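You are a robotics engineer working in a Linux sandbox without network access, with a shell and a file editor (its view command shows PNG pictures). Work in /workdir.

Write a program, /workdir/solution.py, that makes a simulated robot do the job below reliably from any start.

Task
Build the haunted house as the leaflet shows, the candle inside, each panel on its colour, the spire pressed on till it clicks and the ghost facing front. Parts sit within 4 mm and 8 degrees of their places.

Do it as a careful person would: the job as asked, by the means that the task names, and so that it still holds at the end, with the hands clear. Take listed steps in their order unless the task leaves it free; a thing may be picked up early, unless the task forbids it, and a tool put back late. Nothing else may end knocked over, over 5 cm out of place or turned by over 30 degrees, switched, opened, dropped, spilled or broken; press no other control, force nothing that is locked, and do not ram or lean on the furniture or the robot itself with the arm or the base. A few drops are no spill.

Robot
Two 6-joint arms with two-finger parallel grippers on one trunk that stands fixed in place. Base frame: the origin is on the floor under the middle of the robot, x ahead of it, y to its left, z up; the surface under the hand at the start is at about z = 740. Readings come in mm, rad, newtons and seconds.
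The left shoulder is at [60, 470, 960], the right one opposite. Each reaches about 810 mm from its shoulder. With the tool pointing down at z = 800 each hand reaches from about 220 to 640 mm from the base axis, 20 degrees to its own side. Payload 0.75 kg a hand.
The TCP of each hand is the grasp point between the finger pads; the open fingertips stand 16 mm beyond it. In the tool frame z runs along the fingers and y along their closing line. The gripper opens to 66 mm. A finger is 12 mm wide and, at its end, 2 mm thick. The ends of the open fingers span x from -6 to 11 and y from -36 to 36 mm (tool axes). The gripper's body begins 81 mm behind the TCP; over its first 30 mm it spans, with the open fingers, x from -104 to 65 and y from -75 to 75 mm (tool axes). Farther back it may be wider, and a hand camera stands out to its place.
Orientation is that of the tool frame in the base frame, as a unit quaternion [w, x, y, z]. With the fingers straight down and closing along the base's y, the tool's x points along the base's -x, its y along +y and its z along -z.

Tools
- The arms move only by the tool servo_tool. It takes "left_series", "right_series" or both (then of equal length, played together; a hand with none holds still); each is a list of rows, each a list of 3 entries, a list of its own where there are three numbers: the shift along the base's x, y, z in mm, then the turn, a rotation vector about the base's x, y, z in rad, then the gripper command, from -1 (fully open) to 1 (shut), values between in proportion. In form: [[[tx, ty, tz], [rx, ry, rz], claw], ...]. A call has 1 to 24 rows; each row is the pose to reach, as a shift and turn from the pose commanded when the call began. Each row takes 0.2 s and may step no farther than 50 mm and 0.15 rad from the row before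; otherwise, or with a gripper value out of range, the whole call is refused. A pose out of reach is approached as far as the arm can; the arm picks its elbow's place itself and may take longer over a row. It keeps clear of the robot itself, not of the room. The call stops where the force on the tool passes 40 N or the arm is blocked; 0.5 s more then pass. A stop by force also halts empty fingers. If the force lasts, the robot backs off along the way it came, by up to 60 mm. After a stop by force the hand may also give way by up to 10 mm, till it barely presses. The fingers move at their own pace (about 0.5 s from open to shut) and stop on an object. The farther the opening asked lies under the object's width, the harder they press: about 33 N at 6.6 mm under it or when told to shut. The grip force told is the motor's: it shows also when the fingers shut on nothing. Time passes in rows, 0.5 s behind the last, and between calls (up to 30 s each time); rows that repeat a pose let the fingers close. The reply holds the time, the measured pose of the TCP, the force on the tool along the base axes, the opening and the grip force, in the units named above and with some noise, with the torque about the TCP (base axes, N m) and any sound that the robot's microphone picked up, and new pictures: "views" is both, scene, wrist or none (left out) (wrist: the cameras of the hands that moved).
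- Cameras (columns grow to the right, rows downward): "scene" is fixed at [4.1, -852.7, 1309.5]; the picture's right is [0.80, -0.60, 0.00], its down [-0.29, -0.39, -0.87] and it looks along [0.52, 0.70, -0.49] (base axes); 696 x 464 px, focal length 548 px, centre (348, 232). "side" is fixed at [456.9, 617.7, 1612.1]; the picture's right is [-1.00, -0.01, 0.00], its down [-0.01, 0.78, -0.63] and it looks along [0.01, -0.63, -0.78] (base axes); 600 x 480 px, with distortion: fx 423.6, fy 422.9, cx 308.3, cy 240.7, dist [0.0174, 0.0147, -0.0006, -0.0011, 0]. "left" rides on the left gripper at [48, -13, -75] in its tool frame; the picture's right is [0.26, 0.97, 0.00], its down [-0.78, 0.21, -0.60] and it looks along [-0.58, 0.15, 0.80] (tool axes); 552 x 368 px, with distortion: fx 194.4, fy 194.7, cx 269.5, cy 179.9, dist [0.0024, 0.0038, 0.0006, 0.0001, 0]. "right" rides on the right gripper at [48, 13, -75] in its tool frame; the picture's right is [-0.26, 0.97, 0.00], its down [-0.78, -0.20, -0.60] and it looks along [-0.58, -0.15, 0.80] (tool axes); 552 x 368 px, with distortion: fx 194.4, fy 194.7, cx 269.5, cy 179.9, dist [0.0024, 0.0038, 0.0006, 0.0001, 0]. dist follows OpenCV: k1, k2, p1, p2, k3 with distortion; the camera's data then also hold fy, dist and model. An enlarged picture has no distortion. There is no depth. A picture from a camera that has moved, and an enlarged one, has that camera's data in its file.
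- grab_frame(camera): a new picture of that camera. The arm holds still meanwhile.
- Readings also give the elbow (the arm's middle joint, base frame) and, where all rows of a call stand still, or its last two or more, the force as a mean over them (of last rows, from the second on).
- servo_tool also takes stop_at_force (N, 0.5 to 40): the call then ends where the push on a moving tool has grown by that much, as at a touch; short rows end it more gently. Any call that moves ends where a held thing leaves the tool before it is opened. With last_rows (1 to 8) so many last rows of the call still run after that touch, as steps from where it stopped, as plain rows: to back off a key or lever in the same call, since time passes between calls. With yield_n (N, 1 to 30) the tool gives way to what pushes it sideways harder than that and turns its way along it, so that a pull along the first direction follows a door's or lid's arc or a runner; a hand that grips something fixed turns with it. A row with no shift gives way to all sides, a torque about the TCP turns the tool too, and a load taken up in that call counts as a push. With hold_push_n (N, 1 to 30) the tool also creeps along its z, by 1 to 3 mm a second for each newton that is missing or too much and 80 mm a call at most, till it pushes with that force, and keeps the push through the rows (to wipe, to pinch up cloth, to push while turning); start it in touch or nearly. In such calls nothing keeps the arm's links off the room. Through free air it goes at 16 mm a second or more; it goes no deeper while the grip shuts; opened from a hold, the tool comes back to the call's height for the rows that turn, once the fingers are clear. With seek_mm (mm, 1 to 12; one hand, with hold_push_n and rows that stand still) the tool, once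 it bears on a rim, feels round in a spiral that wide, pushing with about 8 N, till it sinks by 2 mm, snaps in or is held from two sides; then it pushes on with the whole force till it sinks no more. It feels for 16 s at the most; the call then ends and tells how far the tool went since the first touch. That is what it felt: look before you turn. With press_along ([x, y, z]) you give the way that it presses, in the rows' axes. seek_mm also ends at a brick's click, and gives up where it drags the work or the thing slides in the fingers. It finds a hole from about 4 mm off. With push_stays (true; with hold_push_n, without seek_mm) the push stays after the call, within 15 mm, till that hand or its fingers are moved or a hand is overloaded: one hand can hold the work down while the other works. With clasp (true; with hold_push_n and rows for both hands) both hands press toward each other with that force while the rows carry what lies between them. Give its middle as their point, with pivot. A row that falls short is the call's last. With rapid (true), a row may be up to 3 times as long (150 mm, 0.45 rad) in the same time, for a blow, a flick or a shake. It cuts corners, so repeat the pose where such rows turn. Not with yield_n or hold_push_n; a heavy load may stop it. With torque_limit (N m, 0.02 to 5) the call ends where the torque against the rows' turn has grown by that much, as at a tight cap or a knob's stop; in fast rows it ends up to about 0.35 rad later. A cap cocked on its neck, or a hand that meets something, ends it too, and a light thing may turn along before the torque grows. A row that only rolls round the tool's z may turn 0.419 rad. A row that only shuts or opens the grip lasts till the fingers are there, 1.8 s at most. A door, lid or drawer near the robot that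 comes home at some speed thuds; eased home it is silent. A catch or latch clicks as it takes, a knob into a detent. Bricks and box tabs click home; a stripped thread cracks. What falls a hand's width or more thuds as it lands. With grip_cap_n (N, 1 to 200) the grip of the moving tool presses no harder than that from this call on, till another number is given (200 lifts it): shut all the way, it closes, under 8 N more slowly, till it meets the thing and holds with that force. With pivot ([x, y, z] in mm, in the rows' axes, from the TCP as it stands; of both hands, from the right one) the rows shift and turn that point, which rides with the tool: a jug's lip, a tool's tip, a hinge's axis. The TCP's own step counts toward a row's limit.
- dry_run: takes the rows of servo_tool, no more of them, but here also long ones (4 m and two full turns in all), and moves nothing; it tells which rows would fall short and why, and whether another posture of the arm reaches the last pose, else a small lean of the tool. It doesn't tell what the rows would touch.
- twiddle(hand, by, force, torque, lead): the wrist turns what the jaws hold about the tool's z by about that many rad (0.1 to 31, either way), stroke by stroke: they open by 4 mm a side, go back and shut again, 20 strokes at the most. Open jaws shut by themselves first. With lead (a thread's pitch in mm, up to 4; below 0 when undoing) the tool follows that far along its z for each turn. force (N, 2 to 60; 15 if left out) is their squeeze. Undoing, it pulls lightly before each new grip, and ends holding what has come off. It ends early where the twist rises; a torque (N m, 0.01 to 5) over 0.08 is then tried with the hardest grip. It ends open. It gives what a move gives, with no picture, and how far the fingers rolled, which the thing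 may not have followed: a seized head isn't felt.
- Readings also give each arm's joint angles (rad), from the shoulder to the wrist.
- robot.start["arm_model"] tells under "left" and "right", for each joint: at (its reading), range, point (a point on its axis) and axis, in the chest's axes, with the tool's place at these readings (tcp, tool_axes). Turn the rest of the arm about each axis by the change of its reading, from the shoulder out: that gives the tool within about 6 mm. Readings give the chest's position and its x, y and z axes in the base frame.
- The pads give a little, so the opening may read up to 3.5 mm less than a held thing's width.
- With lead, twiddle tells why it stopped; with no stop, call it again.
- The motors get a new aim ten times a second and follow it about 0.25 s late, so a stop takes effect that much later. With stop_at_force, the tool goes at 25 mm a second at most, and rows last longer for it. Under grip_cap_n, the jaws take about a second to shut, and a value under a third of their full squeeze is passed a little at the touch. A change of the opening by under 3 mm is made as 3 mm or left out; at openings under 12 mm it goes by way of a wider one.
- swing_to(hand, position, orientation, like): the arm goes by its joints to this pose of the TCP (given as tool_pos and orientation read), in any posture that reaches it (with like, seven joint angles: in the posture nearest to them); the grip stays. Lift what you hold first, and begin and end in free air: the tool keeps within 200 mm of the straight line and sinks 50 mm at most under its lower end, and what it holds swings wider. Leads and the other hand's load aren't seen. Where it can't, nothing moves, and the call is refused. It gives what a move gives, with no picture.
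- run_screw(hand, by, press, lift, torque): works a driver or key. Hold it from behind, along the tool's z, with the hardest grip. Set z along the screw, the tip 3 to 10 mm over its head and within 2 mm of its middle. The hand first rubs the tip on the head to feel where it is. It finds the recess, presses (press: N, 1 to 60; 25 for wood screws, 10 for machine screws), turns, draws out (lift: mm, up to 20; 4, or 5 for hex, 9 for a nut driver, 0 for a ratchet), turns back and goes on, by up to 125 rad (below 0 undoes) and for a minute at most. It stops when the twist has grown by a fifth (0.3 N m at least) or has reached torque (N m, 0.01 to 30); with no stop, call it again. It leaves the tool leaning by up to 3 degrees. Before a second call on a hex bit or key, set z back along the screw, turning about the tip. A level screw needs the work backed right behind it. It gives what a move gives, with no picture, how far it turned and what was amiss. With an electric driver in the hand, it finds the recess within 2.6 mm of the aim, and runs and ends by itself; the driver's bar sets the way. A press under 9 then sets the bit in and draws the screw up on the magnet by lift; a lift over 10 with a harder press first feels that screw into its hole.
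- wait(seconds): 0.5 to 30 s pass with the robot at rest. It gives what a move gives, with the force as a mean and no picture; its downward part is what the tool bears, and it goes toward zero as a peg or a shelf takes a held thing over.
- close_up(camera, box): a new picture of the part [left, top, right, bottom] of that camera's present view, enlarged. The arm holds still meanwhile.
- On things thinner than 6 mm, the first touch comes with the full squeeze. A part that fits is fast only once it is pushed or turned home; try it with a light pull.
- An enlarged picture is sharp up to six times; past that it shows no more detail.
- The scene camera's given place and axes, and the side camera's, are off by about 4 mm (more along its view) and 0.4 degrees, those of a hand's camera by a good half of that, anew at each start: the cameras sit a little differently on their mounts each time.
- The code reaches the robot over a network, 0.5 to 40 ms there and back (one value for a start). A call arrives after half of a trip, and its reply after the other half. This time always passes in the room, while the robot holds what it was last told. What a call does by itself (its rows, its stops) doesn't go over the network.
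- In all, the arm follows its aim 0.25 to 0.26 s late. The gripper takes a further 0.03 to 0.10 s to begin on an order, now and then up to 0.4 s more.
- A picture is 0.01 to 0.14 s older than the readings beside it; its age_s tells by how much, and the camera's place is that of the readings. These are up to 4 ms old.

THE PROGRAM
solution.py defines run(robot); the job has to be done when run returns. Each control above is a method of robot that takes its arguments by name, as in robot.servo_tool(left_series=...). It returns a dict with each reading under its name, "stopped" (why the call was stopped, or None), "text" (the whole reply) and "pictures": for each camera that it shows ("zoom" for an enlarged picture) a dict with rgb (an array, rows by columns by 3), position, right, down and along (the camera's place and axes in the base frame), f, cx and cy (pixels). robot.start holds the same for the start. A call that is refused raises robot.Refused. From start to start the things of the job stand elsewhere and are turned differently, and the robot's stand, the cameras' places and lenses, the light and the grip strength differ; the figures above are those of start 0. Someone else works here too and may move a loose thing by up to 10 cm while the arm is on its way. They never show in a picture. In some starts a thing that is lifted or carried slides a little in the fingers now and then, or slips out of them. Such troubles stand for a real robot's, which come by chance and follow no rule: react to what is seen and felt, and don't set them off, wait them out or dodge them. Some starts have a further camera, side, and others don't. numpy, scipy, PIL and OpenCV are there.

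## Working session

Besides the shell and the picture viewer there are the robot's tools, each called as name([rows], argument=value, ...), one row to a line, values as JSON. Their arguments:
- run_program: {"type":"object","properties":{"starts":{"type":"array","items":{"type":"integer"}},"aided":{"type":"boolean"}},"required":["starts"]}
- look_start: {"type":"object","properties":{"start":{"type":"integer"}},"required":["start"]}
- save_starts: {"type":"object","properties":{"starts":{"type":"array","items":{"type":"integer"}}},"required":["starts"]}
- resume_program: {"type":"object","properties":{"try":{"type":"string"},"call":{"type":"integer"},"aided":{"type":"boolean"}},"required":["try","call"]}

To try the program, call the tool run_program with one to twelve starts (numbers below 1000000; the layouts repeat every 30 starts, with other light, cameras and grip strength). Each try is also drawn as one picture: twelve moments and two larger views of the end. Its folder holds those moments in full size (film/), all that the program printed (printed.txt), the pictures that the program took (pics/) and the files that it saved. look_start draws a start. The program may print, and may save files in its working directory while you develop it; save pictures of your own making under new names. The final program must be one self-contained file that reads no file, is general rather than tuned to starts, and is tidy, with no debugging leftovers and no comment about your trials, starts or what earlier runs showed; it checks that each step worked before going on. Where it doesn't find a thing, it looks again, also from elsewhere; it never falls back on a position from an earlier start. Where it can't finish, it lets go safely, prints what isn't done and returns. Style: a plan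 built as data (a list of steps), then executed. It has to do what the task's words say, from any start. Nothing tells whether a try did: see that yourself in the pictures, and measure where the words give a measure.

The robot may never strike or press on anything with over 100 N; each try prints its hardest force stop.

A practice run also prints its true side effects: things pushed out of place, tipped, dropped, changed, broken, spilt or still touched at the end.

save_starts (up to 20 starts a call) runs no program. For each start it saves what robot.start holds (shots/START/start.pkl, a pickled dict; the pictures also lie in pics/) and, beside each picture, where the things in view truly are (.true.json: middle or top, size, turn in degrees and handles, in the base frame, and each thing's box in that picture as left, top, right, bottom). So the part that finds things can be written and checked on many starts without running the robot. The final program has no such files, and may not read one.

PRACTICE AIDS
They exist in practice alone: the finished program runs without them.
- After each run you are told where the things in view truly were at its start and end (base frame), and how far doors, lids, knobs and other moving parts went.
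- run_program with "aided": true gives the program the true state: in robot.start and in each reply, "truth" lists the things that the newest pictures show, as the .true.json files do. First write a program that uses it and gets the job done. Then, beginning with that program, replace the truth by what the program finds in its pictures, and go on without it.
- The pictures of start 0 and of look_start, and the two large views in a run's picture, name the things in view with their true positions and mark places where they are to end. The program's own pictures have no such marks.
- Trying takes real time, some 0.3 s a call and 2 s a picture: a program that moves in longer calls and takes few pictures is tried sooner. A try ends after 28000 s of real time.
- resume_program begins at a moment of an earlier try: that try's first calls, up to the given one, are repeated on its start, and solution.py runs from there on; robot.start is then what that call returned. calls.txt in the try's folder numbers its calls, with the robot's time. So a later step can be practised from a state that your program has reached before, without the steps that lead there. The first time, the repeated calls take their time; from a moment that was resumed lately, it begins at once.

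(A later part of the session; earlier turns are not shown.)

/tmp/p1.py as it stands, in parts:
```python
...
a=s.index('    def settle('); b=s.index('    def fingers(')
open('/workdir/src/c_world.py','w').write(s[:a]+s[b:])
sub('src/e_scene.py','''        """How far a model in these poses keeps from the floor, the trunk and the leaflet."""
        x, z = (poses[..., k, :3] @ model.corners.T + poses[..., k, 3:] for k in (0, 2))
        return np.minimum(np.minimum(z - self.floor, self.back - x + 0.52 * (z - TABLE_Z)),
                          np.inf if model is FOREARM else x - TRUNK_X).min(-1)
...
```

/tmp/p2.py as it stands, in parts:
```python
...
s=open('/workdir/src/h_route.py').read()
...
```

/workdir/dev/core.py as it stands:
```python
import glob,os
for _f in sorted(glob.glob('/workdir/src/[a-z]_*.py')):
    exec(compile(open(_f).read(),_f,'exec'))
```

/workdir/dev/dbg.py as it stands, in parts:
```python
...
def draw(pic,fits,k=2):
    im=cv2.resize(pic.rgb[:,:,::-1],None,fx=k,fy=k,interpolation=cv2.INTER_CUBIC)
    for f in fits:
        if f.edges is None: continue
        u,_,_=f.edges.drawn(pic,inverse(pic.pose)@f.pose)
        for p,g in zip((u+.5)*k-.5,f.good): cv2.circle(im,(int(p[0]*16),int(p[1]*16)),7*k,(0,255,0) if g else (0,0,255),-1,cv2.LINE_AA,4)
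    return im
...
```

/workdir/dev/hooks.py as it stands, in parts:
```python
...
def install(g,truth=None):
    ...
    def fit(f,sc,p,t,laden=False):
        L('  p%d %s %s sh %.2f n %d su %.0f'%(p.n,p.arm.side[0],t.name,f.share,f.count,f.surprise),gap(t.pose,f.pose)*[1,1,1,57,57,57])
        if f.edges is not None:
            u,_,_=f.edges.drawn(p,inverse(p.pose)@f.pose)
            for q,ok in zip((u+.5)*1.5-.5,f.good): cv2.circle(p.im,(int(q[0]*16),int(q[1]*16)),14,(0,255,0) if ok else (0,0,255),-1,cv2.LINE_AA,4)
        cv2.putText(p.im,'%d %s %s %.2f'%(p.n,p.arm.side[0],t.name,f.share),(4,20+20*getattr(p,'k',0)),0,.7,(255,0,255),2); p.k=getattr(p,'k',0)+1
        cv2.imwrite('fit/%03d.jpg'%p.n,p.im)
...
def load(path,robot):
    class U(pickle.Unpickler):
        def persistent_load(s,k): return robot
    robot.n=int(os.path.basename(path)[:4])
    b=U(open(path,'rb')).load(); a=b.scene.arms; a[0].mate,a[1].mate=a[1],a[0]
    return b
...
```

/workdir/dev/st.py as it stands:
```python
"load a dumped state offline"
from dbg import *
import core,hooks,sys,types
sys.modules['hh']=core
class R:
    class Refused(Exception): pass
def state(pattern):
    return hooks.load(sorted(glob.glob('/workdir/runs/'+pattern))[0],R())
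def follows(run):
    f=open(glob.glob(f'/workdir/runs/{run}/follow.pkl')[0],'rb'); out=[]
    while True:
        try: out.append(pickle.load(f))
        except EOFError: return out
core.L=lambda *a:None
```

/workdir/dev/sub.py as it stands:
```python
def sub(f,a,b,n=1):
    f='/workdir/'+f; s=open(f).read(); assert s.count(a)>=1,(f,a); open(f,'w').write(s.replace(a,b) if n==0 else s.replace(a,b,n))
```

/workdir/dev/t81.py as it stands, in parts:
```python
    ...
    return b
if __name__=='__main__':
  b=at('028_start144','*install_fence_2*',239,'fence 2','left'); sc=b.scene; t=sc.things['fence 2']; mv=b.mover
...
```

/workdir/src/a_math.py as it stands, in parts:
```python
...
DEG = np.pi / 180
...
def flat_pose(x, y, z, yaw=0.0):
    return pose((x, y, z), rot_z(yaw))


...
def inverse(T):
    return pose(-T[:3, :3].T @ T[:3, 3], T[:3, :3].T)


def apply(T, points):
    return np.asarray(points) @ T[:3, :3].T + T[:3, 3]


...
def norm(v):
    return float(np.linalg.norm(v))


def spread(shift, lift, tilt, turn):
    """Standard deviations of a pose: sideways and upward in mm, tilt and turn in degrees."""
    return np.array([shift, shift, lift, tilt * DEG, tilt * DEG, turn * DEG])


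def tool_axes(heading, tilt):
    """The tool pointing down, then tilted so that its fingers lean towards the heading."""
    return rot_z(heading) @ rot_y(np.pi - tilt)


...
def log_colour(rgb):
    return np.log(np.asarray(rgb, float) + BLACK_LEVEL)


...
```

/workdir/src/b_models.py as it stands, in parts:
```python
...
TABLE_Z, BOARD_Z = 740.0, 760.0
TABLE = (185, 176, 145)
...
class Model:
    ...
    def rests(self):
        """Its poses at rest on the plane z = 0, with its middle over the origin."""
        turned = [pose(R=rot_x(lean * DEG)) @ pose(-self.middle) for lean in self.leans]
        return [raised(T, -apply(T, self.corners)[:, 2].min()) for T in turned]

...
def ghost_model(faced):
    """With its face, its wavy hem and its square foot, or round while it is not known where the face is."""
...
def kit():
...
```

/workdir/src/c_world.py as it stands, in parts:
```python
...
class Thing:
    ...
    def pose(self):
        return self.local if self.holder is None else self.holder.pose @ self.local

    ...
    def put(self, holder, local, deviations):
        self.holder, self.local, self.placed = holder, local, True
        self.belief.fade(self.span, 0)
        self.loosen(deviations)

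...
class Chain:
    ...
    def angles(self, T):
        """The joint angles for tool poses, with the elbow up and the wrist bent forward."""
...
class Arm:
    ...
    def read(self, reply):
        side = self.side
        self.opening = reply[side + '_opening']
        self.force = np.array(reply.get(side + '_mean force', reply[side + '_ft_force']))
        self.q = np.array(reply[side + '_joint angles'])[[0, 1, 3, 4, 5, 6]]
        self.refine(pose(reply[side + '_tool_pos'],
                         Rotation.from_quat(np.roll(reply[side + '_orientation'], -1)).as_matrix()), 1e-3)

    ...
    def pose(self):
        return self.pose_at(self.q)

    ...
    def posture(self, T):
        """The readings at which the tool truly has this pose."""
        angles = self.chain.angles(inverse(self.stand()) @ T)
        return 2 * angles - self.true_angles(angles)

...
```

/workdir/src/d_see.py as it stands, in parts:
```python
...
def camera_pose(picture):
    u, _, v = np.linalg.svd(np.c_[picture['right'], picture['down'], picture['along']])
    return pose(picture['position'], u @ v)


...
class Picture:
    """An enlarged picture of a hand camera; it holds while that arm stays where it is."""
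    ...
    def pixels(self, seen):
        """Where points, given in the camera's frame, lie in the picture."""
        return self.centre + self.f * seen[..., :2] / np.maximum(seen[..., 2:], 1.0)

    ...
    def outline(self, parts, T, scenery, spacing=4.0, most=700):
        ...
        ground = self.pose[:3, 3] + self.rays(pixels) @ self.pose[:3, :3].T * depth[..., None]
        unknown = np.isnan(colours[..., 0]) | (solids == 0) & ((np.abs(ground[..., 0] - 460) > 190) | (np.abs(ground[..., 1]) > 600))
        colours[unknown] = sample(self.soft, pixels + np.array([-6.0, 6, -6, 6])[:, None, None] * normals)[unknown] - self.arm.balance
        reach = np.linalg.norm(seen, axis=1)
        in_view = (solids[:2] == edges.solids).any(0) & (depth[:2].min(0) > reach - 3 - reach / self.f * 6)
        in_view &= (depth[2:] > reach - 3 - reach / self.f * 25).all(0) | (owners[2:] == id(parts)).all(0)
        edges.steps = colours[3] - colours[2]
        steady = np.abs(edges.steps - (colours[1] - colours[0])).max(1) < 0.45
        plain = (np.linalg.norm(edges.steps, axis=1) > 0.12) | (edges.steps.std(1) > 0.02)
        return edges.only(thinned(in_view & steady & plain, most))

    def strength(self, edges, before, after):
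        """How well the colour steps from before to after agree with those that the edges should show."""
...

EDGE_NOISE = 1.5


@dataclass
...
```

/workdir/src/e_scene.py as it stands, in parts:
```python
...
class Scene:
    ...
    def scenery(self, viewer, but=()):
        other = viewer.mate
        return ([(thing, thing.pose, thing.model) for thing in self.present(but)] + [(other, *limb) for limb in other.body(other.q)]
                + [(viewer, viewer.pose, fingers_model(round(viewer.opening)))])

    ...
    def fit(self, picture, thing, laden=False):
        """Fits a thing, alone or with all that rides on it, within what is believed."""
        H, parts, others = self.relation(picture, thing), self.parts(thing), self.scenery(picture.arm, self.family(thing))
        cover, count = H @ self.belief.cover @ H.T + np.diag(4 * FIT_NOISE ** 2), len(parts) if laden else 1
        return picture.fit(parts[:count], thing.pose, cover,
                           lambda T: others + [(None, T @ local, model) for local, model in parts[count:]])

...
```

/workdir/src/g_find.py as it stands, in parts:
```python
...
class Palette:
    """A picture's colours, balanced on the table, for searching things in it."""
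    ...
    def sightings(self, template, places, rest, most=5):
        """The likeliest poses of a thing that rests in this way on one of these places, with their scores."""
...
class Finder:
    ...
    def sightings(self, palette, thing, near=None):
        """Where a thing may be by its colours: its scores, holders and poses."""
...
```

```bash
cd /workdir/dev; cat > t97.py <<'EOF'
from st import *
import json,copy
from PIL import Image
def picture(b,run,n):
    d=json.load(open(f'/workdir/runs/{run}/pics/{n:03d}_zoom.json')); d['rgb']=np.array(Image.open(f'/workdir/runs/{run}/pics/{n:03d}_zoom.png').convert('RGB'))
    calls=open(f'/workdir/runs/{run}/calls.txt').read().split('\n')
    line=[l for l in calls if l.split()[:1]==[str(n)] or l.startswith(f'{n}:') or l.startswith(f'{n} ')]
    side='left' if 'left' in line[0] else 'right'
    arm=[a for a in b.scene.arms if a.side==side][0]
    arm.q=arm.chain.angles(camera_pose(d)@inverse(arm.mount))
    o=arm.mate; o.q=o.posture(pose((330,o.flank*430,1080),tool_axes(0,.15)))
    return Picture(arm,d)
if __name__=='__main__':
  ims=[]
  for n in map(int,sys.argv[1:]):
    b=state('037_start196/state/*install_ghost.pkl'); sc=b.scene; g=sc.things['ghost']; g.model=ghost_model(False); g.placed=False
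    p=picture(b,'036_start196',n)
    pal=Palette(p,p.pose,sc.scenery(p.arm,[g]))
    fits=[]
    for score,h,T in b.finder.sightings(pal,g,np.array([405,-340,755.])):
        g.put(h,T if h is None else inverse(h.pose)@T,spread(6,.5,1,7)); f=sc.fit(p,g,laden=True)
        print(n,round(score,2),h and h.name,apply(T,g.model.middle).round(),T[:3,2].round(2),'sh %.2f n %d su %.0f'%(f.share,f.count,f.surprise),apply(f.pose,g.model.middle).round(),f.pose[:3,2].round(2))
        fits.append(f)
    ims.append(draw(p,sorted(fits,key=lambda f:-f.share)[:1],1))
  cv2.imwrite('/tmp/m.png',np.vstack([np.hstack(ims[k:k+3]) for k in range(0,len(ims),3)]))
EOF
sed -n '670,712p' ../runs/036_start196/calls.txt | cut -c1-110; python t97.py 701 704 707 709 727 731 734 736 765
```

```text
670 1151.6 s servo_tool
671 1151.6 s close_up
672 1156.8 s servo_tool
673 1156.9 s close_up
674 1162.2 s servo_tool
675 1163.2 s servo_tool
676 1163.2 s close_up
677 1168.2 s servo_tool
678 1171.3 s servo_tool
679 1171.4 s close_up
680 1173.9 s servo_tool
681 1173.9 s close_up
682 1179.2 s servo_tool
683 1183.0 s servo_tool
684 1183.0 s close_up
685 1188.4 s servo_tool
686 1189.8 s servo_tool
687 1189.8 s close_up
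688 1194.9 s servo_tool
689 1194.9 s close_up
690 1200.0 s servo_tool
691 1200.1 s close_up
692 1204.8 s servo_tool
693 1204.8 s close_up
694 1210.0 s servo_tool
695 1212.0 s servo_tool
696 1212.0 s close_up
697 1218.0 s servo_tool
698 1218.9 s servo_tool
699 1218.9 s close_up
700 1223.3 s servo_tool
701 1223.3 s close_up
702 1227.8 s servo_tool
703 1227.8 s close_up
704 1233.2 s servo_tool
705 1234.3 s servo_tool
706 1237.1 s servo_tool
707 1237.2 s close_up
708 1241.4 s servo_tool
709 1241.5 s close_up
710 1245.8 s servo_tool
711 1245.9 s close_up
712 1249.8 s servo_tool
701 0.05 post rack [ 507. -368.  781.] [-0. -0.  1.] sh 0.00 n 0 su 0 [ 507. -368.  781.] [-0. -0.  1.]
701 0.4 None [ 409. -353.  773.] [0. 0. 1.] sh 0.21 n 13 su 9 [ 399. -369.  773.] [-0. -0.  1.]
701 0.35 None [ 401. -361.  773.] [0. 0. 1.] sh 0.21 n 12 su 0 [ 398. -361.  773.] [-0. -0.  1.]
701 0.16 None [ 403. -333.  773.] [0. 0. 1.] sh 0.04 n 2 su 17 [ 428. -342.  773.] [ 0. -0.  1.]
701 0.47 None [ 409. -338.  756.] [-0.04  0.99 -0.12] sh 0.93 n 39 su 0 [ 409. -338.  756.] [-0.02  0.99 -0.12]
701 0.43 None [ 407. -336.  756.] [ 0.19 -0.97 -0.12] sh 0.50 n 28 su 0 [ 409. -335.  756.] [ 0.21 -0.97 -0.12]
701 0.39 None [ 409. -339.  756.] [-0.28 -0.95 -0.12] sh 0.31 n 22 su 5 [ 409. -336.  756.] [-0.05 -0.99 -0.12]
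704 0.22 None [ 418. -339.  773.] [0. 0. 1.] sh 0.31 n 22 su 16 [ 444. -340.  773.] [ 0.01 -0.    1.  ]
704 0.12 None [ 437. -338.  773.] [0. 0. 1.] sh 0.31 n 22 su 2 [ 445. -340.  773.] [0. 0. 1.]
704 0.36 None [ 410. -336.  756.] [-0.46 -0.88 -0.12] sh 0.20 n 28 su 0 [ 410. -340.  756.] [-0.43 -0.9  -0.12]
704 0.35 None [ 411. -334.  756.] [ 0.04  0.99 -0.12] sh 0.29 n 46 su 1 [ 411. -336.  756.] [-0.05  0.99 -0.12]
704 0.34 None [ 400. -335.  756.] [ 0.36 -0.92 -0.12] sh 0.02 n 7 su 3 [ 406. -326.  756.] [ 0.44 -0.89 -0.12]
707 0.04 post rack [ 507. -368.  781.] [-0. -0.  1.] sh 0.03 n 1 su 1 [ 511. -363.  781.] [-0. -0.  1.]
707 0.07 None [ 400. -320.  773.] [0. 0. 1.] sh 0.05 n 3 su 0 [ 400. -319.  773.] [0. 0. 1.]
707 0.04 None [ 419. -344.  773.] [0. 0. 1.] sh 0.24 n 4 su 1 [ 413. -348.  773.] [-0. -0.  1.]
707 0.19 None [ 420. -348.  756.] [-0.18  0.98 -0.12] sh 0.35 n 34 su 11 [ 408. -334.  755.] [-0.04  0.99 -0.13]
707 0.16 None [ 428. -362.  756.] [ 0.69 -0.71 -0.12] sh 0.48 n 4 su 0 [ 430. -359.  756.] [ 0.72 -0.68 -0.12]
707 0.15 None [ 401. -335.  756.] [-0.56  0.82 -0.12] sh 0.04 n 9 su 3 [ 412. -330.  756.] [-0.43  0.9  -0.12]
709 0.12 post rack [ 507. -368.  781.] [-0. -0.  1.] sh 0.00 n 0 su 0 [ 507. -368.  781.] [-0. -0.  1.]
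709 0.26 None [ 405. -322.  773.] [0. 0. 1.] sh 0.39 n 24 su 2 [ 402. -315.  773.] [-0.  0.  1.]
709 0.25 None [ 402. -315.  773.] [0. 0. 1.] sh 0.32 n 21 su 0 [ 401. -314.  773.] [0. 0. 1.]
709 0.34 None [ 408. -334.  756.] [ 0.12 -0.99 -0.12] sh 0.28 n 15 su 0 [ 409. -337.  756.] [ 0.12 -0.99 -0.12]
709 0.31 None [ 420. -338.  756.] [-0.21  0.97 -0.12] sh 0.59 n 60 su 7 [ 409. -335.  756.] [-0.03  0.99 -0.12]
709 0.27 None [ 416. -334.  756.] [ 0.35  0.93 -0.12] sh 0.60 n 59 su 10 [ 409. -334.  756.] [-0.02  0.99 -0.12]
727 0.12 post rack [ 507. -368.  781.] [-0. -0.  1.] sh 0.22 n 2 su 0 [ 508. -371.  781.] [-0. -0.  1.]
727 0.17 None [ 410. -351.  773.] [0. 0. 1.] sh 0.51 n 14 su 2 [ 403. -348.  773.] [-0.  0.  1.]
727 0.1 None [ 406. -327.  773.] [0. 0. 1.] sh 0.26 n 4 su 1 [ 402. -325.  773.] [-0.  0.  1.]
727 0.02 None [ 382. -357.  773.] [0. 0. 1.] sh 0.29 n 16 su 1 [ 378. -351.  773.] [-0.  0.  1.]
727 0.37 None [ 409. -338.  756.] [ 0.4  -0.91 -0.12] sh 0.21 n 21 su 0 [ 408. -338.  756.] [ 0.41 -0.9  -0.12]
727 0.34 None [ 410. -342.  756.] [ 0.06  0.99 -0.12] sh 0.69 n 52 su 1 [ 408. -337.  756.] [ 0.02  0.99 -0.12]
727 0.32 None [ 422. -332.  756.] [-0.63  0.77 -0.12] sh 0.13 n 14 su 0 [ 420. -334.  756.] [-0.63  0.76 -0.12]
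731 0.13 post rack [ 507. -368.  781.] [-0. -0.  1.] sh 0.00 n 0 su 0 [ 507. -368.  781.] [-0. -0.  1.]
731 0.21 None [ 425. -352.  773.] [0. 0. 1.] sh 0.03 n 2 su 12 [ 443. -339.  773.] [0. 0. 1.]
731 0.11 None [ 441. -374.  773.] [0. 0. 1.] sh 0.23 n 15 su 4 [ 451. -381.  773.] [ 0. -0.  1.]
731 0.36 None [ 411. -336.  756.] [-0.17  0.98 -0.12] sh 0.30 n 34 su 1 [ 411. -338.  756.] [-0.06  0.99 -0.13]
731 0.32 None [ 411. -341.  756.] [ 0.37  0.92 -0.12] sh 0.15 n 19 su 3 [ 410. -344.  756.] [ 0.17  0.98 -0.12]
731 0.3 None [ 405. -339.  756.] [ 0.31 -0.94 -0.12] sh 0.03 n 7 su 0 [ 406. -337.  756.] [ 0.26 -0.96 -0.12]
734 0.28 None [ 404. -329.  773.] [0. 0. 1.] sh 0.13 n 9 su 0 [ 403. -329.  773.] [-0. -0.  1.]
734 0.18 None [ 410. -351.  773.] [0. 0. 1.] sh 0.30 n 5 su 8 [ 427. -344.  773.] [0. 0. 1.]
734 0.15 None [ 398. -297.  773.] [0. 0. 1.] sh 0.42 n 33 su 0 [ 395. -295.  773.] [0. 0. 1.]
734 0.48 None [ 415. -346.  756.] [-0.03 -0.99 -0.12] sh 0.29 n 15 su 0 [ 414. -345.  756.] [-0.06 -0.99 -0.12]
734 0.43 None [ 416. -342.  756.] [ 0.07  0.99 -0.12] sh 0.44 n 41 su 4 [ 409. -333.  755.] [-0.    0.99 -0.13]
734 0.42 None [ 420. -367.  756.] [ 0.48 -0.87 -0.12] sh 0.39 n 12 su 12 [ 407. -350.  755.] [ 0.42 -0.9  -0.14]
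736 0.15 post rack [ 507. -368.  781.] [-0. -0.  1.] sh 0.00 n 0 su 0 [ 507. -368.  781.] [-0. -0.  1.]
736 0.31 None [ 423. -322.  773.] [0. 0. 1.] sh 0.27 n 18 su 2 [ 432. -320.  773.] [ 0. -0.  1.]
736 0.16 None [ 407. -341.  773.] [0. 0. 1.] sh 0.04 n 2 su 0 [ 411. -343.  773.] [ 0. -0.  1.]
736 0.06 None [ 426. -307.  773.] [0. 0. 1.] sh 0.12 n 11 su 2 [ 434. -302.  773.] [0. 0. 1.]
736 0.46 None [ 412. -337.  756.] [-0.37 -0.92 -0.12] sh 0.37 n 19 su 1 [ 411. -336.  756.] [-0.26 -0.96 -0.12]
736 0.42 None [ 403. -337.  756.] [ 0.19 -0.97 -0.12] sh 0.54 n 23 su 5 [ 410. -334.  756.] [ 0.03 -0.99 -0.12]
736 0.42 None [ 410. -336.  756.] [-0.24  0.96 -0.12] sh 0.61 n 48 su 3 [ 410. -337.  756.] [-0.06  0.99 -0.12]Traceback (most recent call last):
  File "/workdir/dev/t97.py", line 17, in <module>
    p=picture(b,'036_start196',n)
  File "/workdir/dev/t97.py", line 8, in picture
    side='left' if 'left' in line[0] else 'right'
                             ~~~~^^^
IndexError: list index out of range
```

```bash
cd /workdir/dev; sed -i "s/    side='left' if.*/    side='right'/" t97.py; python t97.py 701 704 707 709 727 731 734 736 765 | tail -8
```

```text
736 0.42 None [ 403. -337.  756.] [ 0.19 -0.97 -0.12] sh 0.54 n 23 su 5 [ 410. -334.  756.] [ 0.03 -0.99 -0.12]
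736 0.42 None [ 410. -336.  756.] [-0.24  0.96 -0.12] sh 0.61 n 48 su 3 [ 410. -337.  756.] [-0.06  0.99 -0.12]
765 0.16 post rack [ 507. -368.  781.] [-0. -0.  1.] sh 0.00 n 0 su 0 [ 507. -368.  781.] [-0. -0.  1.]
765 0.36 None [ 426. -318.  773.] [0. 0. 1.] sh 0.25 n 19 su 0 [ 426. -320.  773.] [ 0. -0.  1.]
765 0.29 None [ 411. -342.  773.] [0. 0. 1.] sh 0.02 n 1 su 0 [ 413. -343.  773.] [ 0. -0.  1.]
765 0.48 None [ 408. -336.  756.] [-0.1  -0.99 -0.12] sh 0.41 n 21 su 2 [ 410. -340.  756.] [-0.19 -0.97 -0.12]
765 0.44 None [ 412. -338.  756.] [ 0.06  0.99 -0.12] sh 0.64 n 57 su 1 [ 410. -335.  756.] [-0.03  0.99 -0.12]
765 0.42 None [ 404. -336.  756.] [ 0.5  -0.86 -0.12] sh 0.23 n 12 su 1 [ 398. -341.  756.] [ 0.43 -0.89 -0.12]
```

View /tmp/m.png

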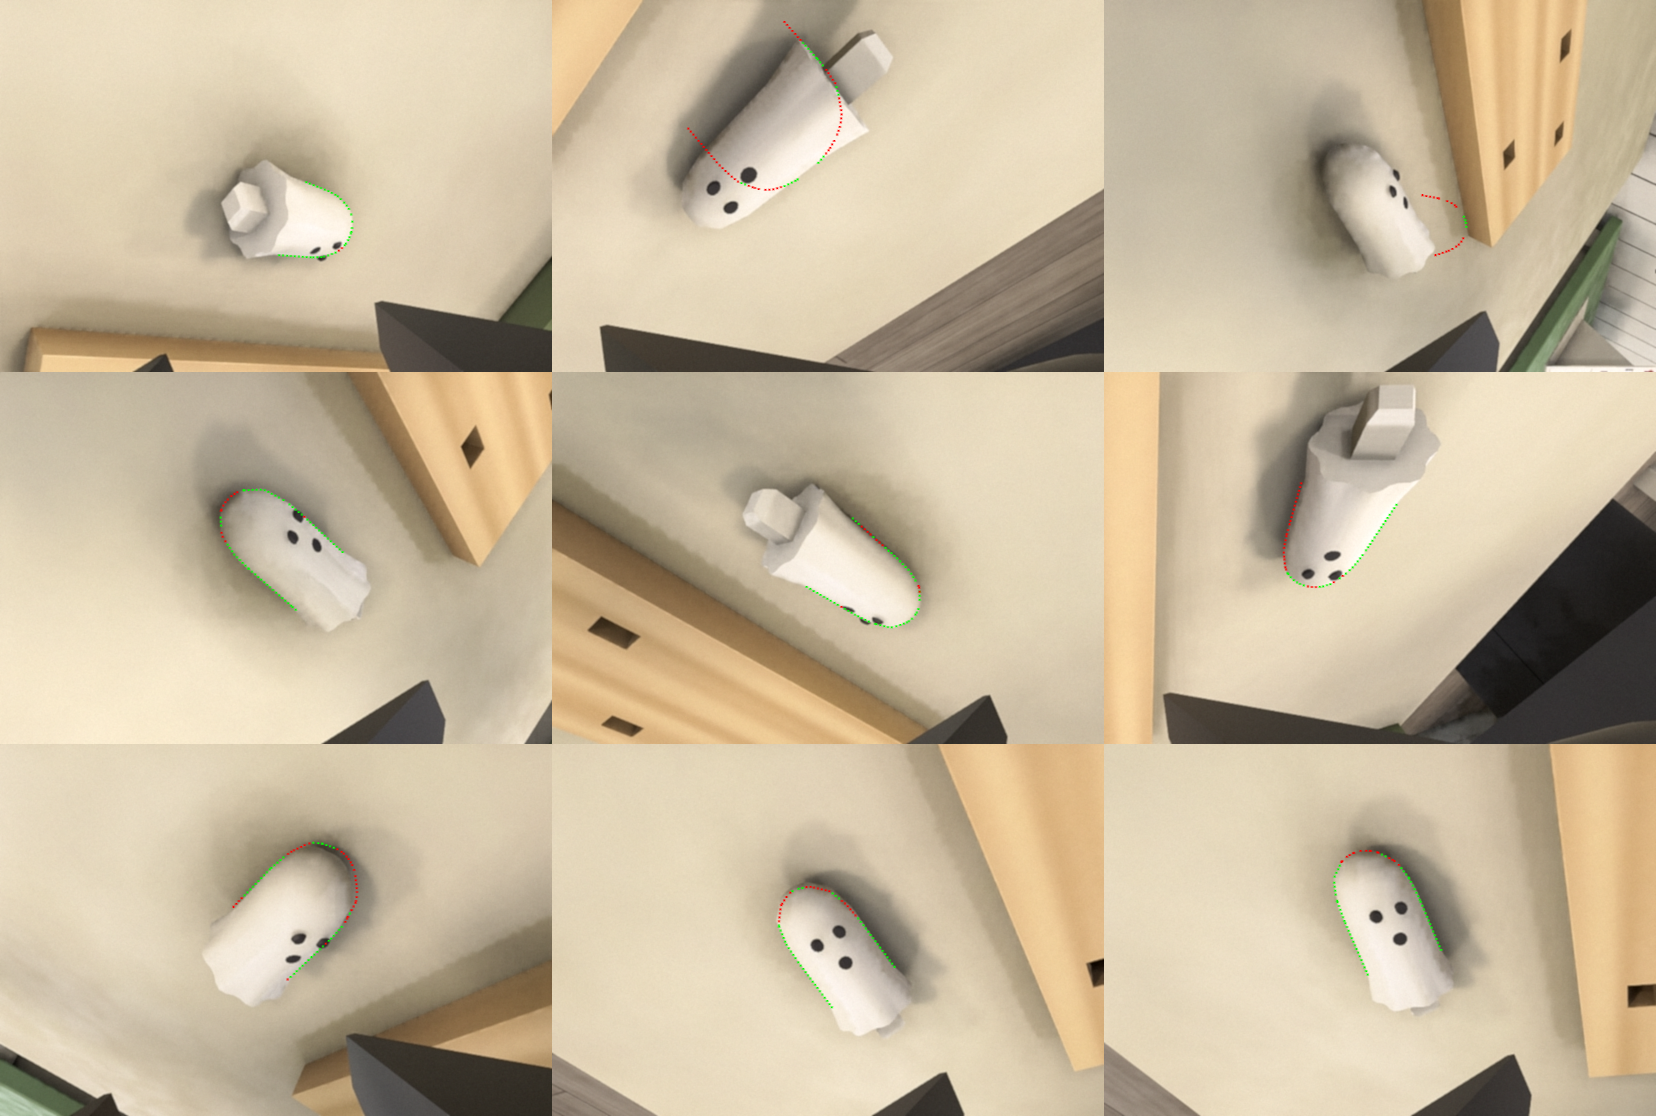

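```bash
cd /workdir/dev; cat > t98.py <<'EOF'
from t97 import *
ims=[]
for n in map(int,sys.argv[1:]):
    b=state('037_start196/state/*install_ghost.pkl'); sc=b.scene; g=sc.things['ghost']; g.model=ghost_model(False); g.placed=False
    p=picture(b,'036_start196',n)
    pal=Palette(p,p.pose,sc.scenery(p.arm,[g]))
    rest=g.model.rests[1]
    best=None
    for yaw in range(0,360,2):
        T=flat_pose(0,0,TABLE_Z,yaw*DEG)@rest
        if best is None or T[1,2]>best[1,2]: best=T
    T=pose(np.r_[np.array([409,-336])-apply(best,g.model.middle)[:2],0])@best
    g.put(None,T,spread(2,.5,1,3)); f=sc.fit(p,g,laden=True)
    print(n,'sh %.2f n %d/%d su %.0f'%(f.share,f.count,len(f.edges),f.surprise),apply(f.pose,g.model.middle).round(1),f.pose[:3,2].round(2),p.arm.balance,f.edges.steps[::25].round(2).tolist())
    im=draw(p,[f],3); c=(p.pixels(apply(inverse(p.pose)@f.pose,g.model.middle))*3).astype(int)
    im=cv2.copyMakeBorder(im,400,400,400,400,0); ims.append(im[c[1]+400-380:c[1]+400+380,c[0]+400-380:c[0]+400+380])
cv2.imwrite('/tmp/m.png',cv2.resize(np.vstack([np.hstack(ims[k:k+2]) for k in range(0,len(ims),2)]),None,fx=.8,fy=.8,interpolation=cv2.INTER_AREA))
EOF
python t98.py 704 731 707 734; grep -n "class Model" -A32 ../src/b_models.py ../src/a_math.py | cut -d- -f3- | head -60; grep -n "^WHITE\|^TABLE\b\|TABLE =\|WHITE," ../src/[ab]_*.py | head
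```

```text
704 sh 0.29 n 45/82 su 1 [ 410.8 -336.4  755.6] [-0.04  0.99 -0.12] [0.21 0.19 0.24] [[0.25, 0.22, 0.14], [0.11, 0.14, 0.22], [-0.35, -0.33, -0.24], [-0.25, -0.23, -0.14]]
731 sh 0.30 n 34/63 su 2 [ 410.6 -337.8  755.3] [-0.04  0.99 -0.12] [0.21 0.19 0.24] [[0.11, 0.13, 0.22], [-0.06, -0.08, -0.16], [0.35, 0.33, 0.24]]
707 sh 0.34 n 33/62 su 1 [ 407.9 -335.   755.3] [-0.03  0.99 -0.13] [0.06 0.05 0.11] [[0.08, 0.1, 0.19], [0.34, 0.31, 0.23], [-0.12, -0.1, -0.01]]
734 sh 0.39 n 43/74 su 2 [ 408.9 -333.2  755.1] [-0.04  0.99 -0.13] [0.14 0.13 0.18] [[0.14, 0.12, 0.03], [-0.02, -0.04, -0.13], [-0.12, -0.1, -0.02]]
../src/b_models.py:14:class Model:
    """A thing's shape, with z up from the plane that it sits on when it is in its place."""
    solids: list
    turns: int = 1          # in how many turns about z it looks the same; 0 if it is round
    entry: float = 0.0      # how far it goes down from the first touch until it sits
    grasps: list = ()       # more of them follow from its turns
    leans: tuple = (0,)     # by how many degrees about its x it is tipped when it rests on a flat top
    stands: bool = False    # whether it can be set down on the way
    bother: float = 3.5     # what it costs to change hands or grasps on the way
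    snap: float = 0.0       # how much of its way down it has to be pressed
    tips: list = ()         # grasps from which the fingers bear on it from above

    def __post_init__(self):
        self.corners = np.concatenate([solid.corners for solid in self.solids])
        self.low, self.high = self.corners.min(0), self.corners.max(0)
        self.middle = (self.low + self.high) / 2
        self.radius = np.linalg.norm(self.corners - self.middle, axis=1).max()
        self.foot = self.corners[self.corners[:, 2] < self.low[2] + 0.5]

    def cloud(self):
        cloud = np.concatenate([skin(self.solids, 7)[0]] + [solid.ridges(3.5) for solid in self.solids])
        return cloud[np.unique(np.round(cloud / 3), axis=0, return_index=True)[1]]

    def rests(self):
        """Its poses at rest on the plane z = 0, with its middle over the origin."""
        turned = [pose(R=rot_x(lean * DEG)) @ pose(-self.middle) for lean in self.leans]
        return [raised(T, -apply(T, self.corners)[:, 2].min()) for T in turned]

    def alike(self, T, if_round=18):
        """The poses in which it looks as it does in this one."""
        count = self.turns or if_round
../src/b_models.py:6:TABLE = (185, 176, 145)
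../src/b_models.py:140:        solids += [Solid(fold @ rot_z(k * np.pi / 4), WHITE) for k in range(4)] + [block((12, 12), -12, 0, WHITE, sharp=False)]
../src/b_models.py:144:        solids += [lathe([(0, 17), (14, 15)], WHITE, sharp=False), lathe([(-12, 5), (0, 7)], WHITE, sides=12, sharp=False)]
../src/b_models.py:163:    solids = [block((80, 6), 0, 5, WHITE), block((80, 6), 20.7, 25.7, WHITE), tenon(56, 6, 13, WHITE, 1.5)]
../src/b_models.py:164:    solids += [loft([(0, 8.2, 5.8), (33.3, 8.2, 5.8), (39.5, 0.4, 5.8)], WHITE, (x, 0)) for x in (np.arange(6) - 2.5) * 14.05]
```

View /tmp/m.png

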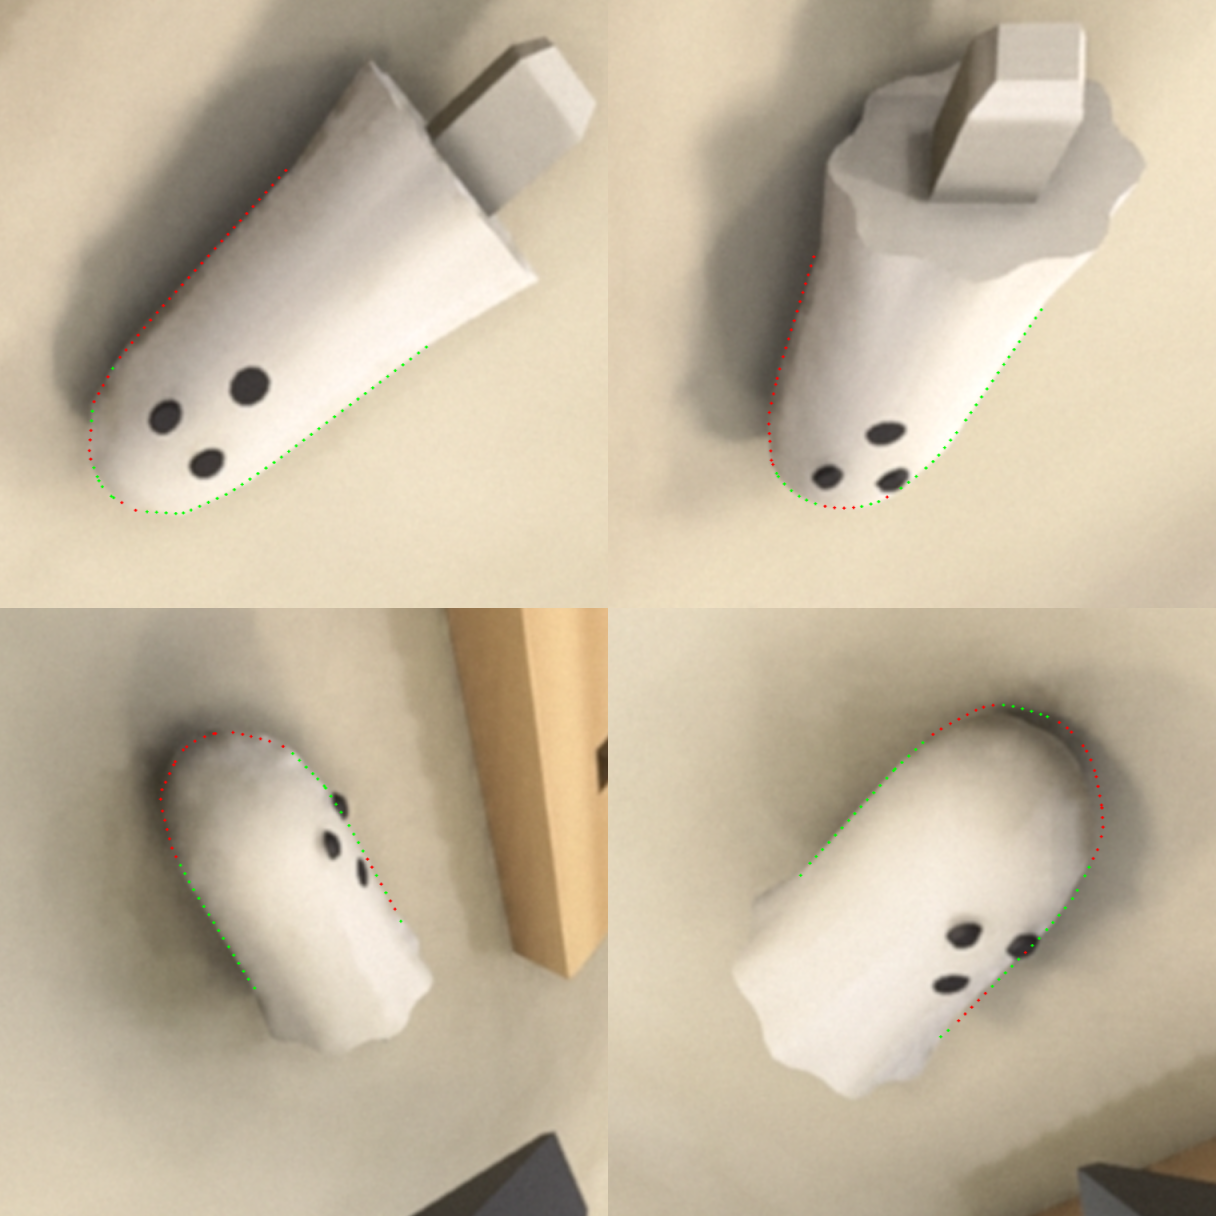

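```bash
cd /workdir; cp -r src src_bak11; python - <<'EOF'
import sys; sys.path.insert(0,'dev')
from sub import sub
sub('src/d_see.py',"""        plain = (np.linalg.norm(edges.steps, axis=1) > 0.12) | (edges.steps.std(1) > 0.02)
""","""        plain = (np.linalg.norm(edges.steps, axis=1) > 0.12) | (edges.steps.std(1) > 0.02)
        shaded = (solids[2:] == 0).any(0) & (apply(T, edges.points)[:, 2] < TABLE_Z + SHADE) & (edges.steps.std(1) < 0.1)
        edges.steps[shaded] -= edges.steps[shaded].mean(1, keepdims=True)
""")
sub('src/d_see.py',"EDGE_NOISE = 1.5\n","EDGE_NOISE = 1.5\nSHADE = 18.0    # up to this height over the table a thing's own shade hides which side of an edge is the lighter\n")
EOF
cd dev; python t98.py 704 731 707 734 | cut -c1-80;  python t97.py 701 704 707 709 727 731 734 736 765 | awk '{for(i=1;i<=NF;i++) if($i=="sh" && $(i+1)>0.45) print}'
```

```text
704 sh 0.94 n 68/82 su 1 [ 410.3 -336.3  755.4] [-0.03  0.99 -0.12] [0.21 0.19 0
731 sh 0.91 n 53/66 su 1 [ 410.  -337.6  755.2] [-0.02  0.99 -0.12] [0.21 0.19 0
707 sh 0.72 n 46/62 su 0 [ 407.9 -335.9  755.4] [-0.02  0.99 -0.12] [0.06 0.05 0
734 sh 0.74 n 53/73 su 1 [ 408.8 -337.   755.6] [-0.04  0.99 -0.12] [0.14 0.13 0
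701 0.47 None [ 409. -338.  756.] [-0.04  0.99 -0.12] sh 0.96 n 40 su 0 [ 409. -338.  756.] [-0.02  0.99 -0.12]
701 0.43 None [ 407. -336.  756.] [ 0.19 -0.97 -0.12] sh 0.56 n 29 su 0 [ 409. -335.  756.] [ 0.21 -0.97 -0.12]
704 0.36 None [ 410. -336.  756.] [-0.46 -0.88 -0.12] sh 0.48 n 34 su 1 [ 411. -338.  756.] [-0.38 -0.92 -0.12]
704 0.35 None [ 411. -334.  756.] [ 0.04  0.99 -0.12] sh 0.94 n 69 su 1 [ 410. -336.  755.] [-0.03  0.99 -0.12]
707 0.19 None [ 420. -348.  756.] [-0.18  0.98 -0.12] sh 0.77 n 46 su 10 [ 408. -337.  755.] [-0.04  0.99 -0.13]
709 0.31 None [ 420. -338.  756.] [-0.21  0.97 -0.12] sh 0.91 n 65 su 7 [ 409. -334.  755.] [-0.03  0.99 -0.12]
709 0.27 None [ 416. -334.  756.] [ 0.35  0.93 -0.12] sh 0.91 n 64 su 9 [ 409. -334.  756.] [-0.02  0.99 -0.12]
727 0.17 None [ 410. -351.  773.] [0. 0. 1.] sh 0.51 n 14 su 2 [ 403. -348.  773.] [-0.  0.  1.]
727 0.37 None [ 409. -338.  756.] [ 0.4  -0.91 -0.12] sh 0.48 n 28 su 0 [ 408. -339.  756.] [ 0.41 -0.9  -0.12]
727 0.34 None [ 410. -342.  756.] [ 0.06  0.99 -0.12] sh 0.94 n 57 su 1 [ 408. -337.  756.] [ 0.01  0.99 -0.12]
731 0.36 None [ 411. -336.  756.] [-0.17  0.98 -0.12] sh 0.83 n 32 su 1 [ 411. -339.  756.] [-0.09  0.99 -0.13]
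731 0.32 None [ 411. -341.  756.] [ 0.37  0.92 -0.12] sh 0.57 n 35 su 6 [ 409. -344.  756.] [ 0.1   0.99 -0.11]
734 0.48 None [ 415. -346.  756.] [-0.03 -0.99 -0.12] sh 0.46 n 15 su 0 [ 414. -345.  756.] [-0.06 -0.99 -0.12]
734 0.43 None [ 416. -342.  756.] [ 0.07  0.99 -0.12] sh 0.79 n 54 su 2 [ 409. -337.  755.] [-0.04  0.99 -0.13]
736 0.46 None [ 412. -337.  756.] [-0.37 -0.92 -0.12] sh 0.46 n 19 su 0 [ 410. -338.  756.] [-0.32 -0.94 -0.12]
736 0.42 None [ 410. -336.  756.] [-0.24  0.96 -0.12] sh 0.87 n 53 su 2 [ 410. -337.  756.] [-0.06  0.99 -0.12]
765 0.44 None [ 412. -338.  756.] [ 0.06  0.99 -0.12] sh 0.80 n 54 su 1 [ 410. -337.  756.] [-0.06  0.99 -0.12]
```

View /tmp/m.png

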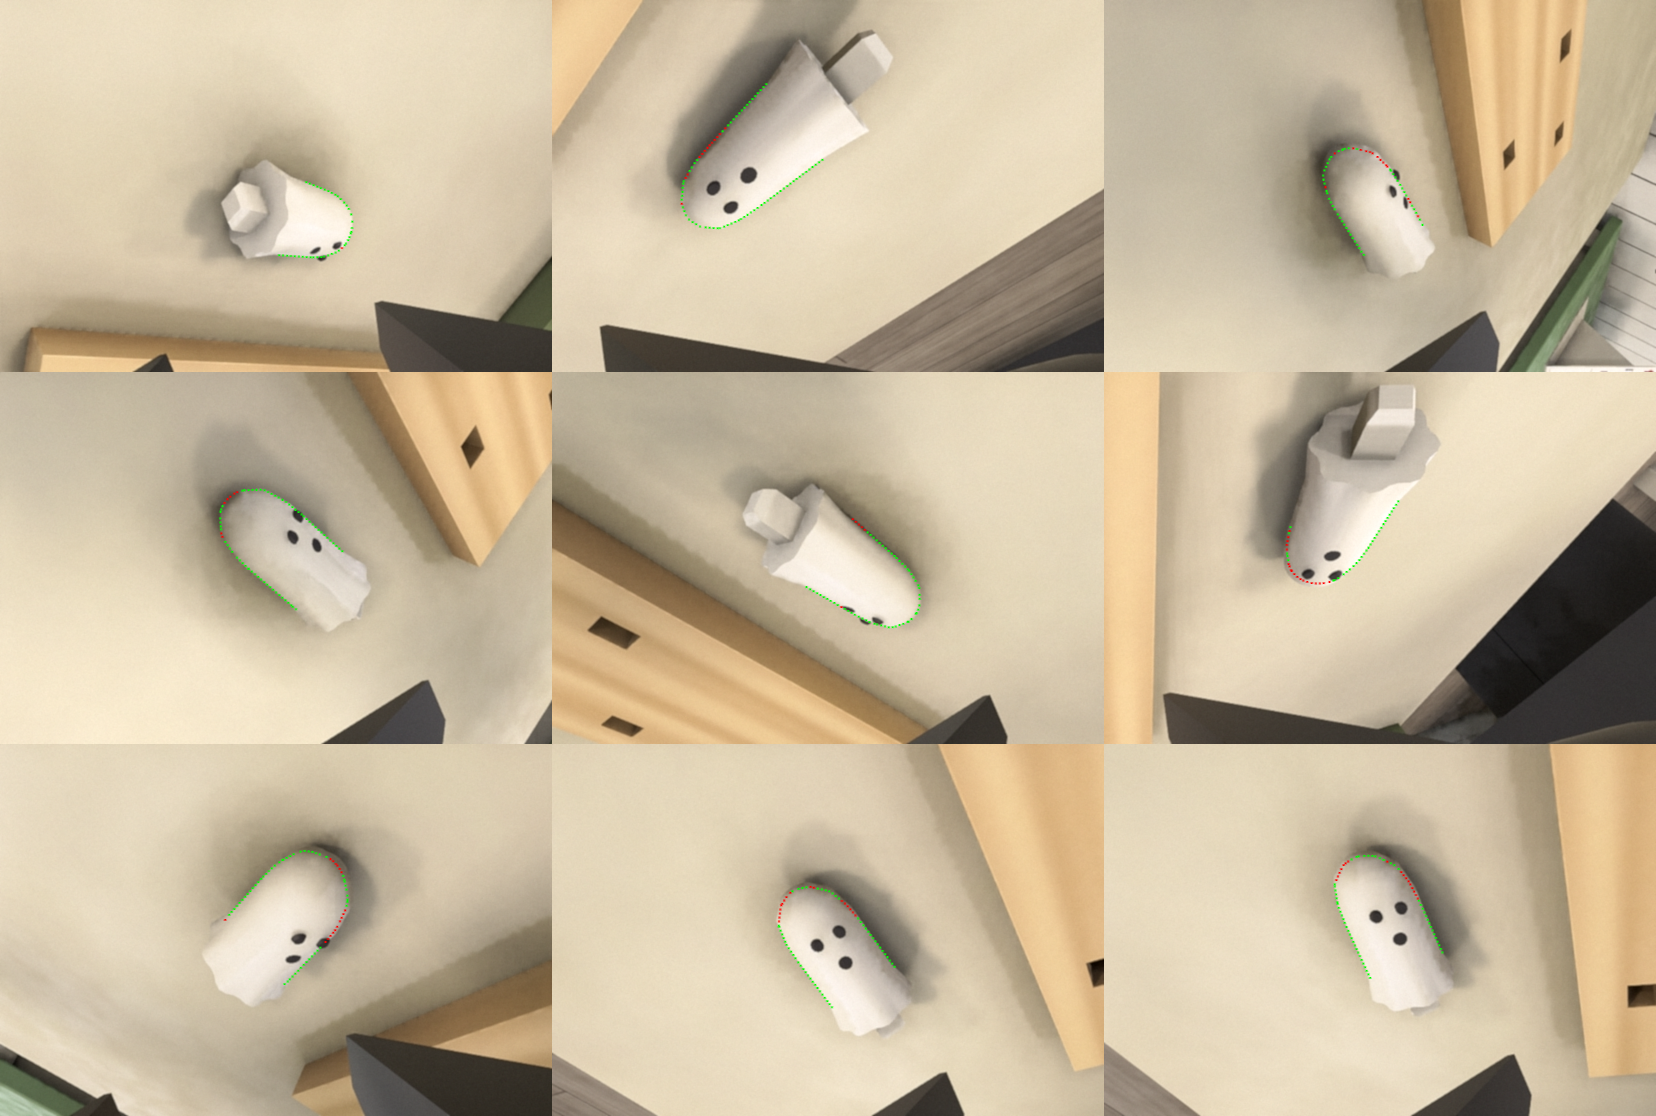

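```bash
cd /workdir; python - <<'EOF'
import sys; sys.path.insert(0,'dev')
from sub import sub
sub('src/d_see.py',"& (edges.steps.std(1) < 0.1)\n","& (np.abs(edges.steps) < 0.45).all(1)\n")
sub('src/d_see.py',"up to this height over the table a thing's own shade hides which side of an edge is the lighter","up to this height over the table a thing's shade may turn a faint edge's step of light round")
EOF
sed -n 1,12p src/b_models.py; cd dev;  python - <<'EOF'
from st import *
for n,m in kit().items():
    print(n,[ (c-log_colour(TABLE)).round(2) for c in np.unique([s.colour for s in m.solids],axis=0)][:3], m.stands, m.leans)
EOF
python t98.py 704 731 707 734 | cut -c1-80; grep -n "def fingers_model" -B2 -A14 ../src/b_models.py; grep -n "def hand_model" -A12 ../src/b_models.py; grep -n "def grasps" -A18 ../src/b_models.py;  grep -n "def panel_model" -A10 ../src/b_models.py
```

```text
# ---------------------------------------------------------------- the kit

TABLE_Z, BOARD_Z = 740.0, 760.0
TABLE = (185, 176, 145)
LAWN, HOLE, STONE, WOOD = (112, 121, 82), (32, 33, 23), (192, 185, 162), (192, 161, 110)
ORANGE, GREEN, YELLOW, PURPLE = (232, 133, 48), (125, 185, 78), (238, 203, 55), (155, 106, 175)
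BLACK, SLATE, BARK, WHITE = (62, 59, 55), (86, 79, 86), (106, 82, 64), (215, 210, 190)
GOLD, RIND, WAX, FLAME = (223, 174, 70), (235, 115, 42), (226, 220, 189), (255, 205, 90)


base [array([-1.46, -1.4 , -1.46]), array([-1.03, -0.93, -1.04]), array([-0.46, -0.34, -0.5 ])] False (0,)
post rack [array([-1.46, -1.4 , -1.46]), array([ 0.03, -0.08, -0.25])] False (0,)
panel rack [array([-1.46, -1.4 , -1.46]), array([ 0.03, -0.08, -0.25])] False (0,)
post 1 [array([-0.96, -0.96, -0.83])] False (0, 90)
post 2 [array([-0.96, -0.96, -0.83])] False (0, 90)
post 3 [array([-0.96, -0.96, -0.83])] False (0, 90)
post 4 [array([-0.96, -0.96, -0.83])] False (0, 90)
fence 1 [array([0.14, 0.16, 0.25])] False (0,)
fence 2 [array([0.14, 0.16, 0.25])] False (0,)
yellow panel [array([ 0.24,  0.13, -0.83])] False (0,)
green panel [array([-0.36,  0.05, -0.55])] False (0,)
orange panel [array([ 0.21, -0.26, -0.94])] False (0,)
purple panel [array([-0.16, -0.46,  0.17])] False (0,)
roof [array([-1.46, -1.4 , -1.46]), array([-0.96, -0.96, -0.83]), array([-0.69, -0.71, -0.46])] False (0,)
ceiling [array([-0.6 , -0.7 , -0.76]), array([ 0.03, -0.08, -0.25])] False (0,)
tree [array([-0.51, -0.68, -0.71])] False (0,)
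spire [array([ 0.17, -0.01, -0.64])] True (0, 90)
pumpkin [array([-0.99, -0.88, -1.18]), array([ 0.22, -0.39, -1.04])] True (0, 90)
candle [array([0.19, 0.21, 0.24]), array([ 0.3 ,  0.14, -0.42])] True (0, 90)
ghost [array([0.14, 0.16, 0.25])] True (0, 97)
704 sh 0.94 n 68/82 su 1 [ 410.3 -336.3  755.4] [-0.03  0.99 -0.12] [0.21 0.19 0
731 sh 0.91 n 53/66 su 1 [ 410.  -337.6  755.2] [-0.02  0.99 -0.12] [0.21 0.19 0
707 sh 0.72 n 46/62 su 0 [ 407.9 -335.9  755.4] [-0.02  0.99 -0.12] [0.06 0.05 0
734 sh 0.74 n 53/73 su 1 [ 408.8 -337.   755.6] [-0.04  0.99 -0.12] [0.14 0.13 0
194-
195-@functools.lru_cache(None)
196:def fingers_model(opening):
197-    sections = ((17, (-3, 8.5), 2), (-42, (-25, 30), 22), (-77, (-20, 24), 25))
198-    return Model([Solid([(x, side * (opening / 2 + y), z) for z, xs, thickness in sections for x in xs for y in (0, thickness)])
199-                  for side in (-1, 1)])
200-
201-
202-@functools.lru_cache(None)
203-def hand_model(opening):
204-    boxes = [((-23, 16), (-76, 76), (-77, -96)), ((38, 66), (-26, 26), (-64, -91)),
205-             ((-105, -25), (-24, 24), (-93, -136)), ((-33, 33), (-33, 33), (-96, -230))]
206-    return Model(fingers_model(opening).solids + [Solid(list(itertools.product(*box))) for box in boxes])
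207-
208-
209-FOREARM = Model([block((60, 60), 0, 300)])
203:def hand_model(opening):
204-    boxes = [((-23, 16), (-76, 76), (-77, -96)), ((38, 66), (-26, 26), (-64, -91)),
205-             ((-105, -25), (-24, 24), (-93, -136)), ((-33, 33), (-33, 33), (-96, -230))]
206-    return Model(fingers_model(opening).solids + [Solid(list(itertools.product(*box))) for box in boxes])
207-
208-
209-FOREARM = Model([block((60, 60), 0, 300)])
57:def grasps(spots, width, tilts=range(-70, 71, 10), headings=(0,), cost=0.0, short=0.0):
58-    """Grasps with the pads on these spots (x, z), or some mm short; the fingers close level and across the heading."""
59-    found = []
60-    for (x, z), heading, tilt in itertools.product(spots, headings, tilts):
61-        R = tool_axes(heading * DEG, tilt * DEG)
62-        found.append(Grasp(pose(np.array([x, 0, z]) - R @ (PAD + short * UP), R), width, cost + 0.3 * (tilt < -5)))
63-    return found
64-
65-
66-PAD = np.array([2.5, 0.0, 7.0])
67-
68-
69-def tenon(length, width, depth, colour, chamfer=2.0):
70-    return loft([(-depth, length - 2 * chamfer, width - 2 * chamfer), (3 - depth, length, width), (0, length, width)], colour)
71-
72-
73-def holes(size, places, z=0.0):
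74-    return [block(size, z - 1, z + 0.02, HOLE, at) for at in places]
75-
102:def panel_model(colour):
103-    return Model([loft([(0, 85, 2), (3, 89, 4), (99, 89, 4)], colour)],
104-                 2, 100, grasps([(-18, 63), (0, 63), (18, 63)], 4, range(-40, 41, 10)) + grasps([(-18, 73), (18, 73)], 4, cost=0.4)
105-                 + grasps([(-16, 85), (16, 85)], 4, cost=1) + grasps([(-35, 85), (35, 85)], 4, cost=1.8), bother=8)
106-
107-
108-def ceiling_model():
109-    solids = [block((130, 130), 0, 6, WOOD), loft([(6, 16, 16), (63, 16, 16), (69, 10.2, 10.2)], WOOD),
110-              lathe([(69, 3.9), (83, 3.9), (88, 2)], WOOD, sides=16)]
111-    solids += [lathe([(5, 5), (6.02, 5)], (95, 80, 60), (x, y), sides=16) for x in (-50, 50) for y in (-50, 50)]
112-    return Model(solids, 4, 13, grasps([(0, 42)], 16), bother=15)
```

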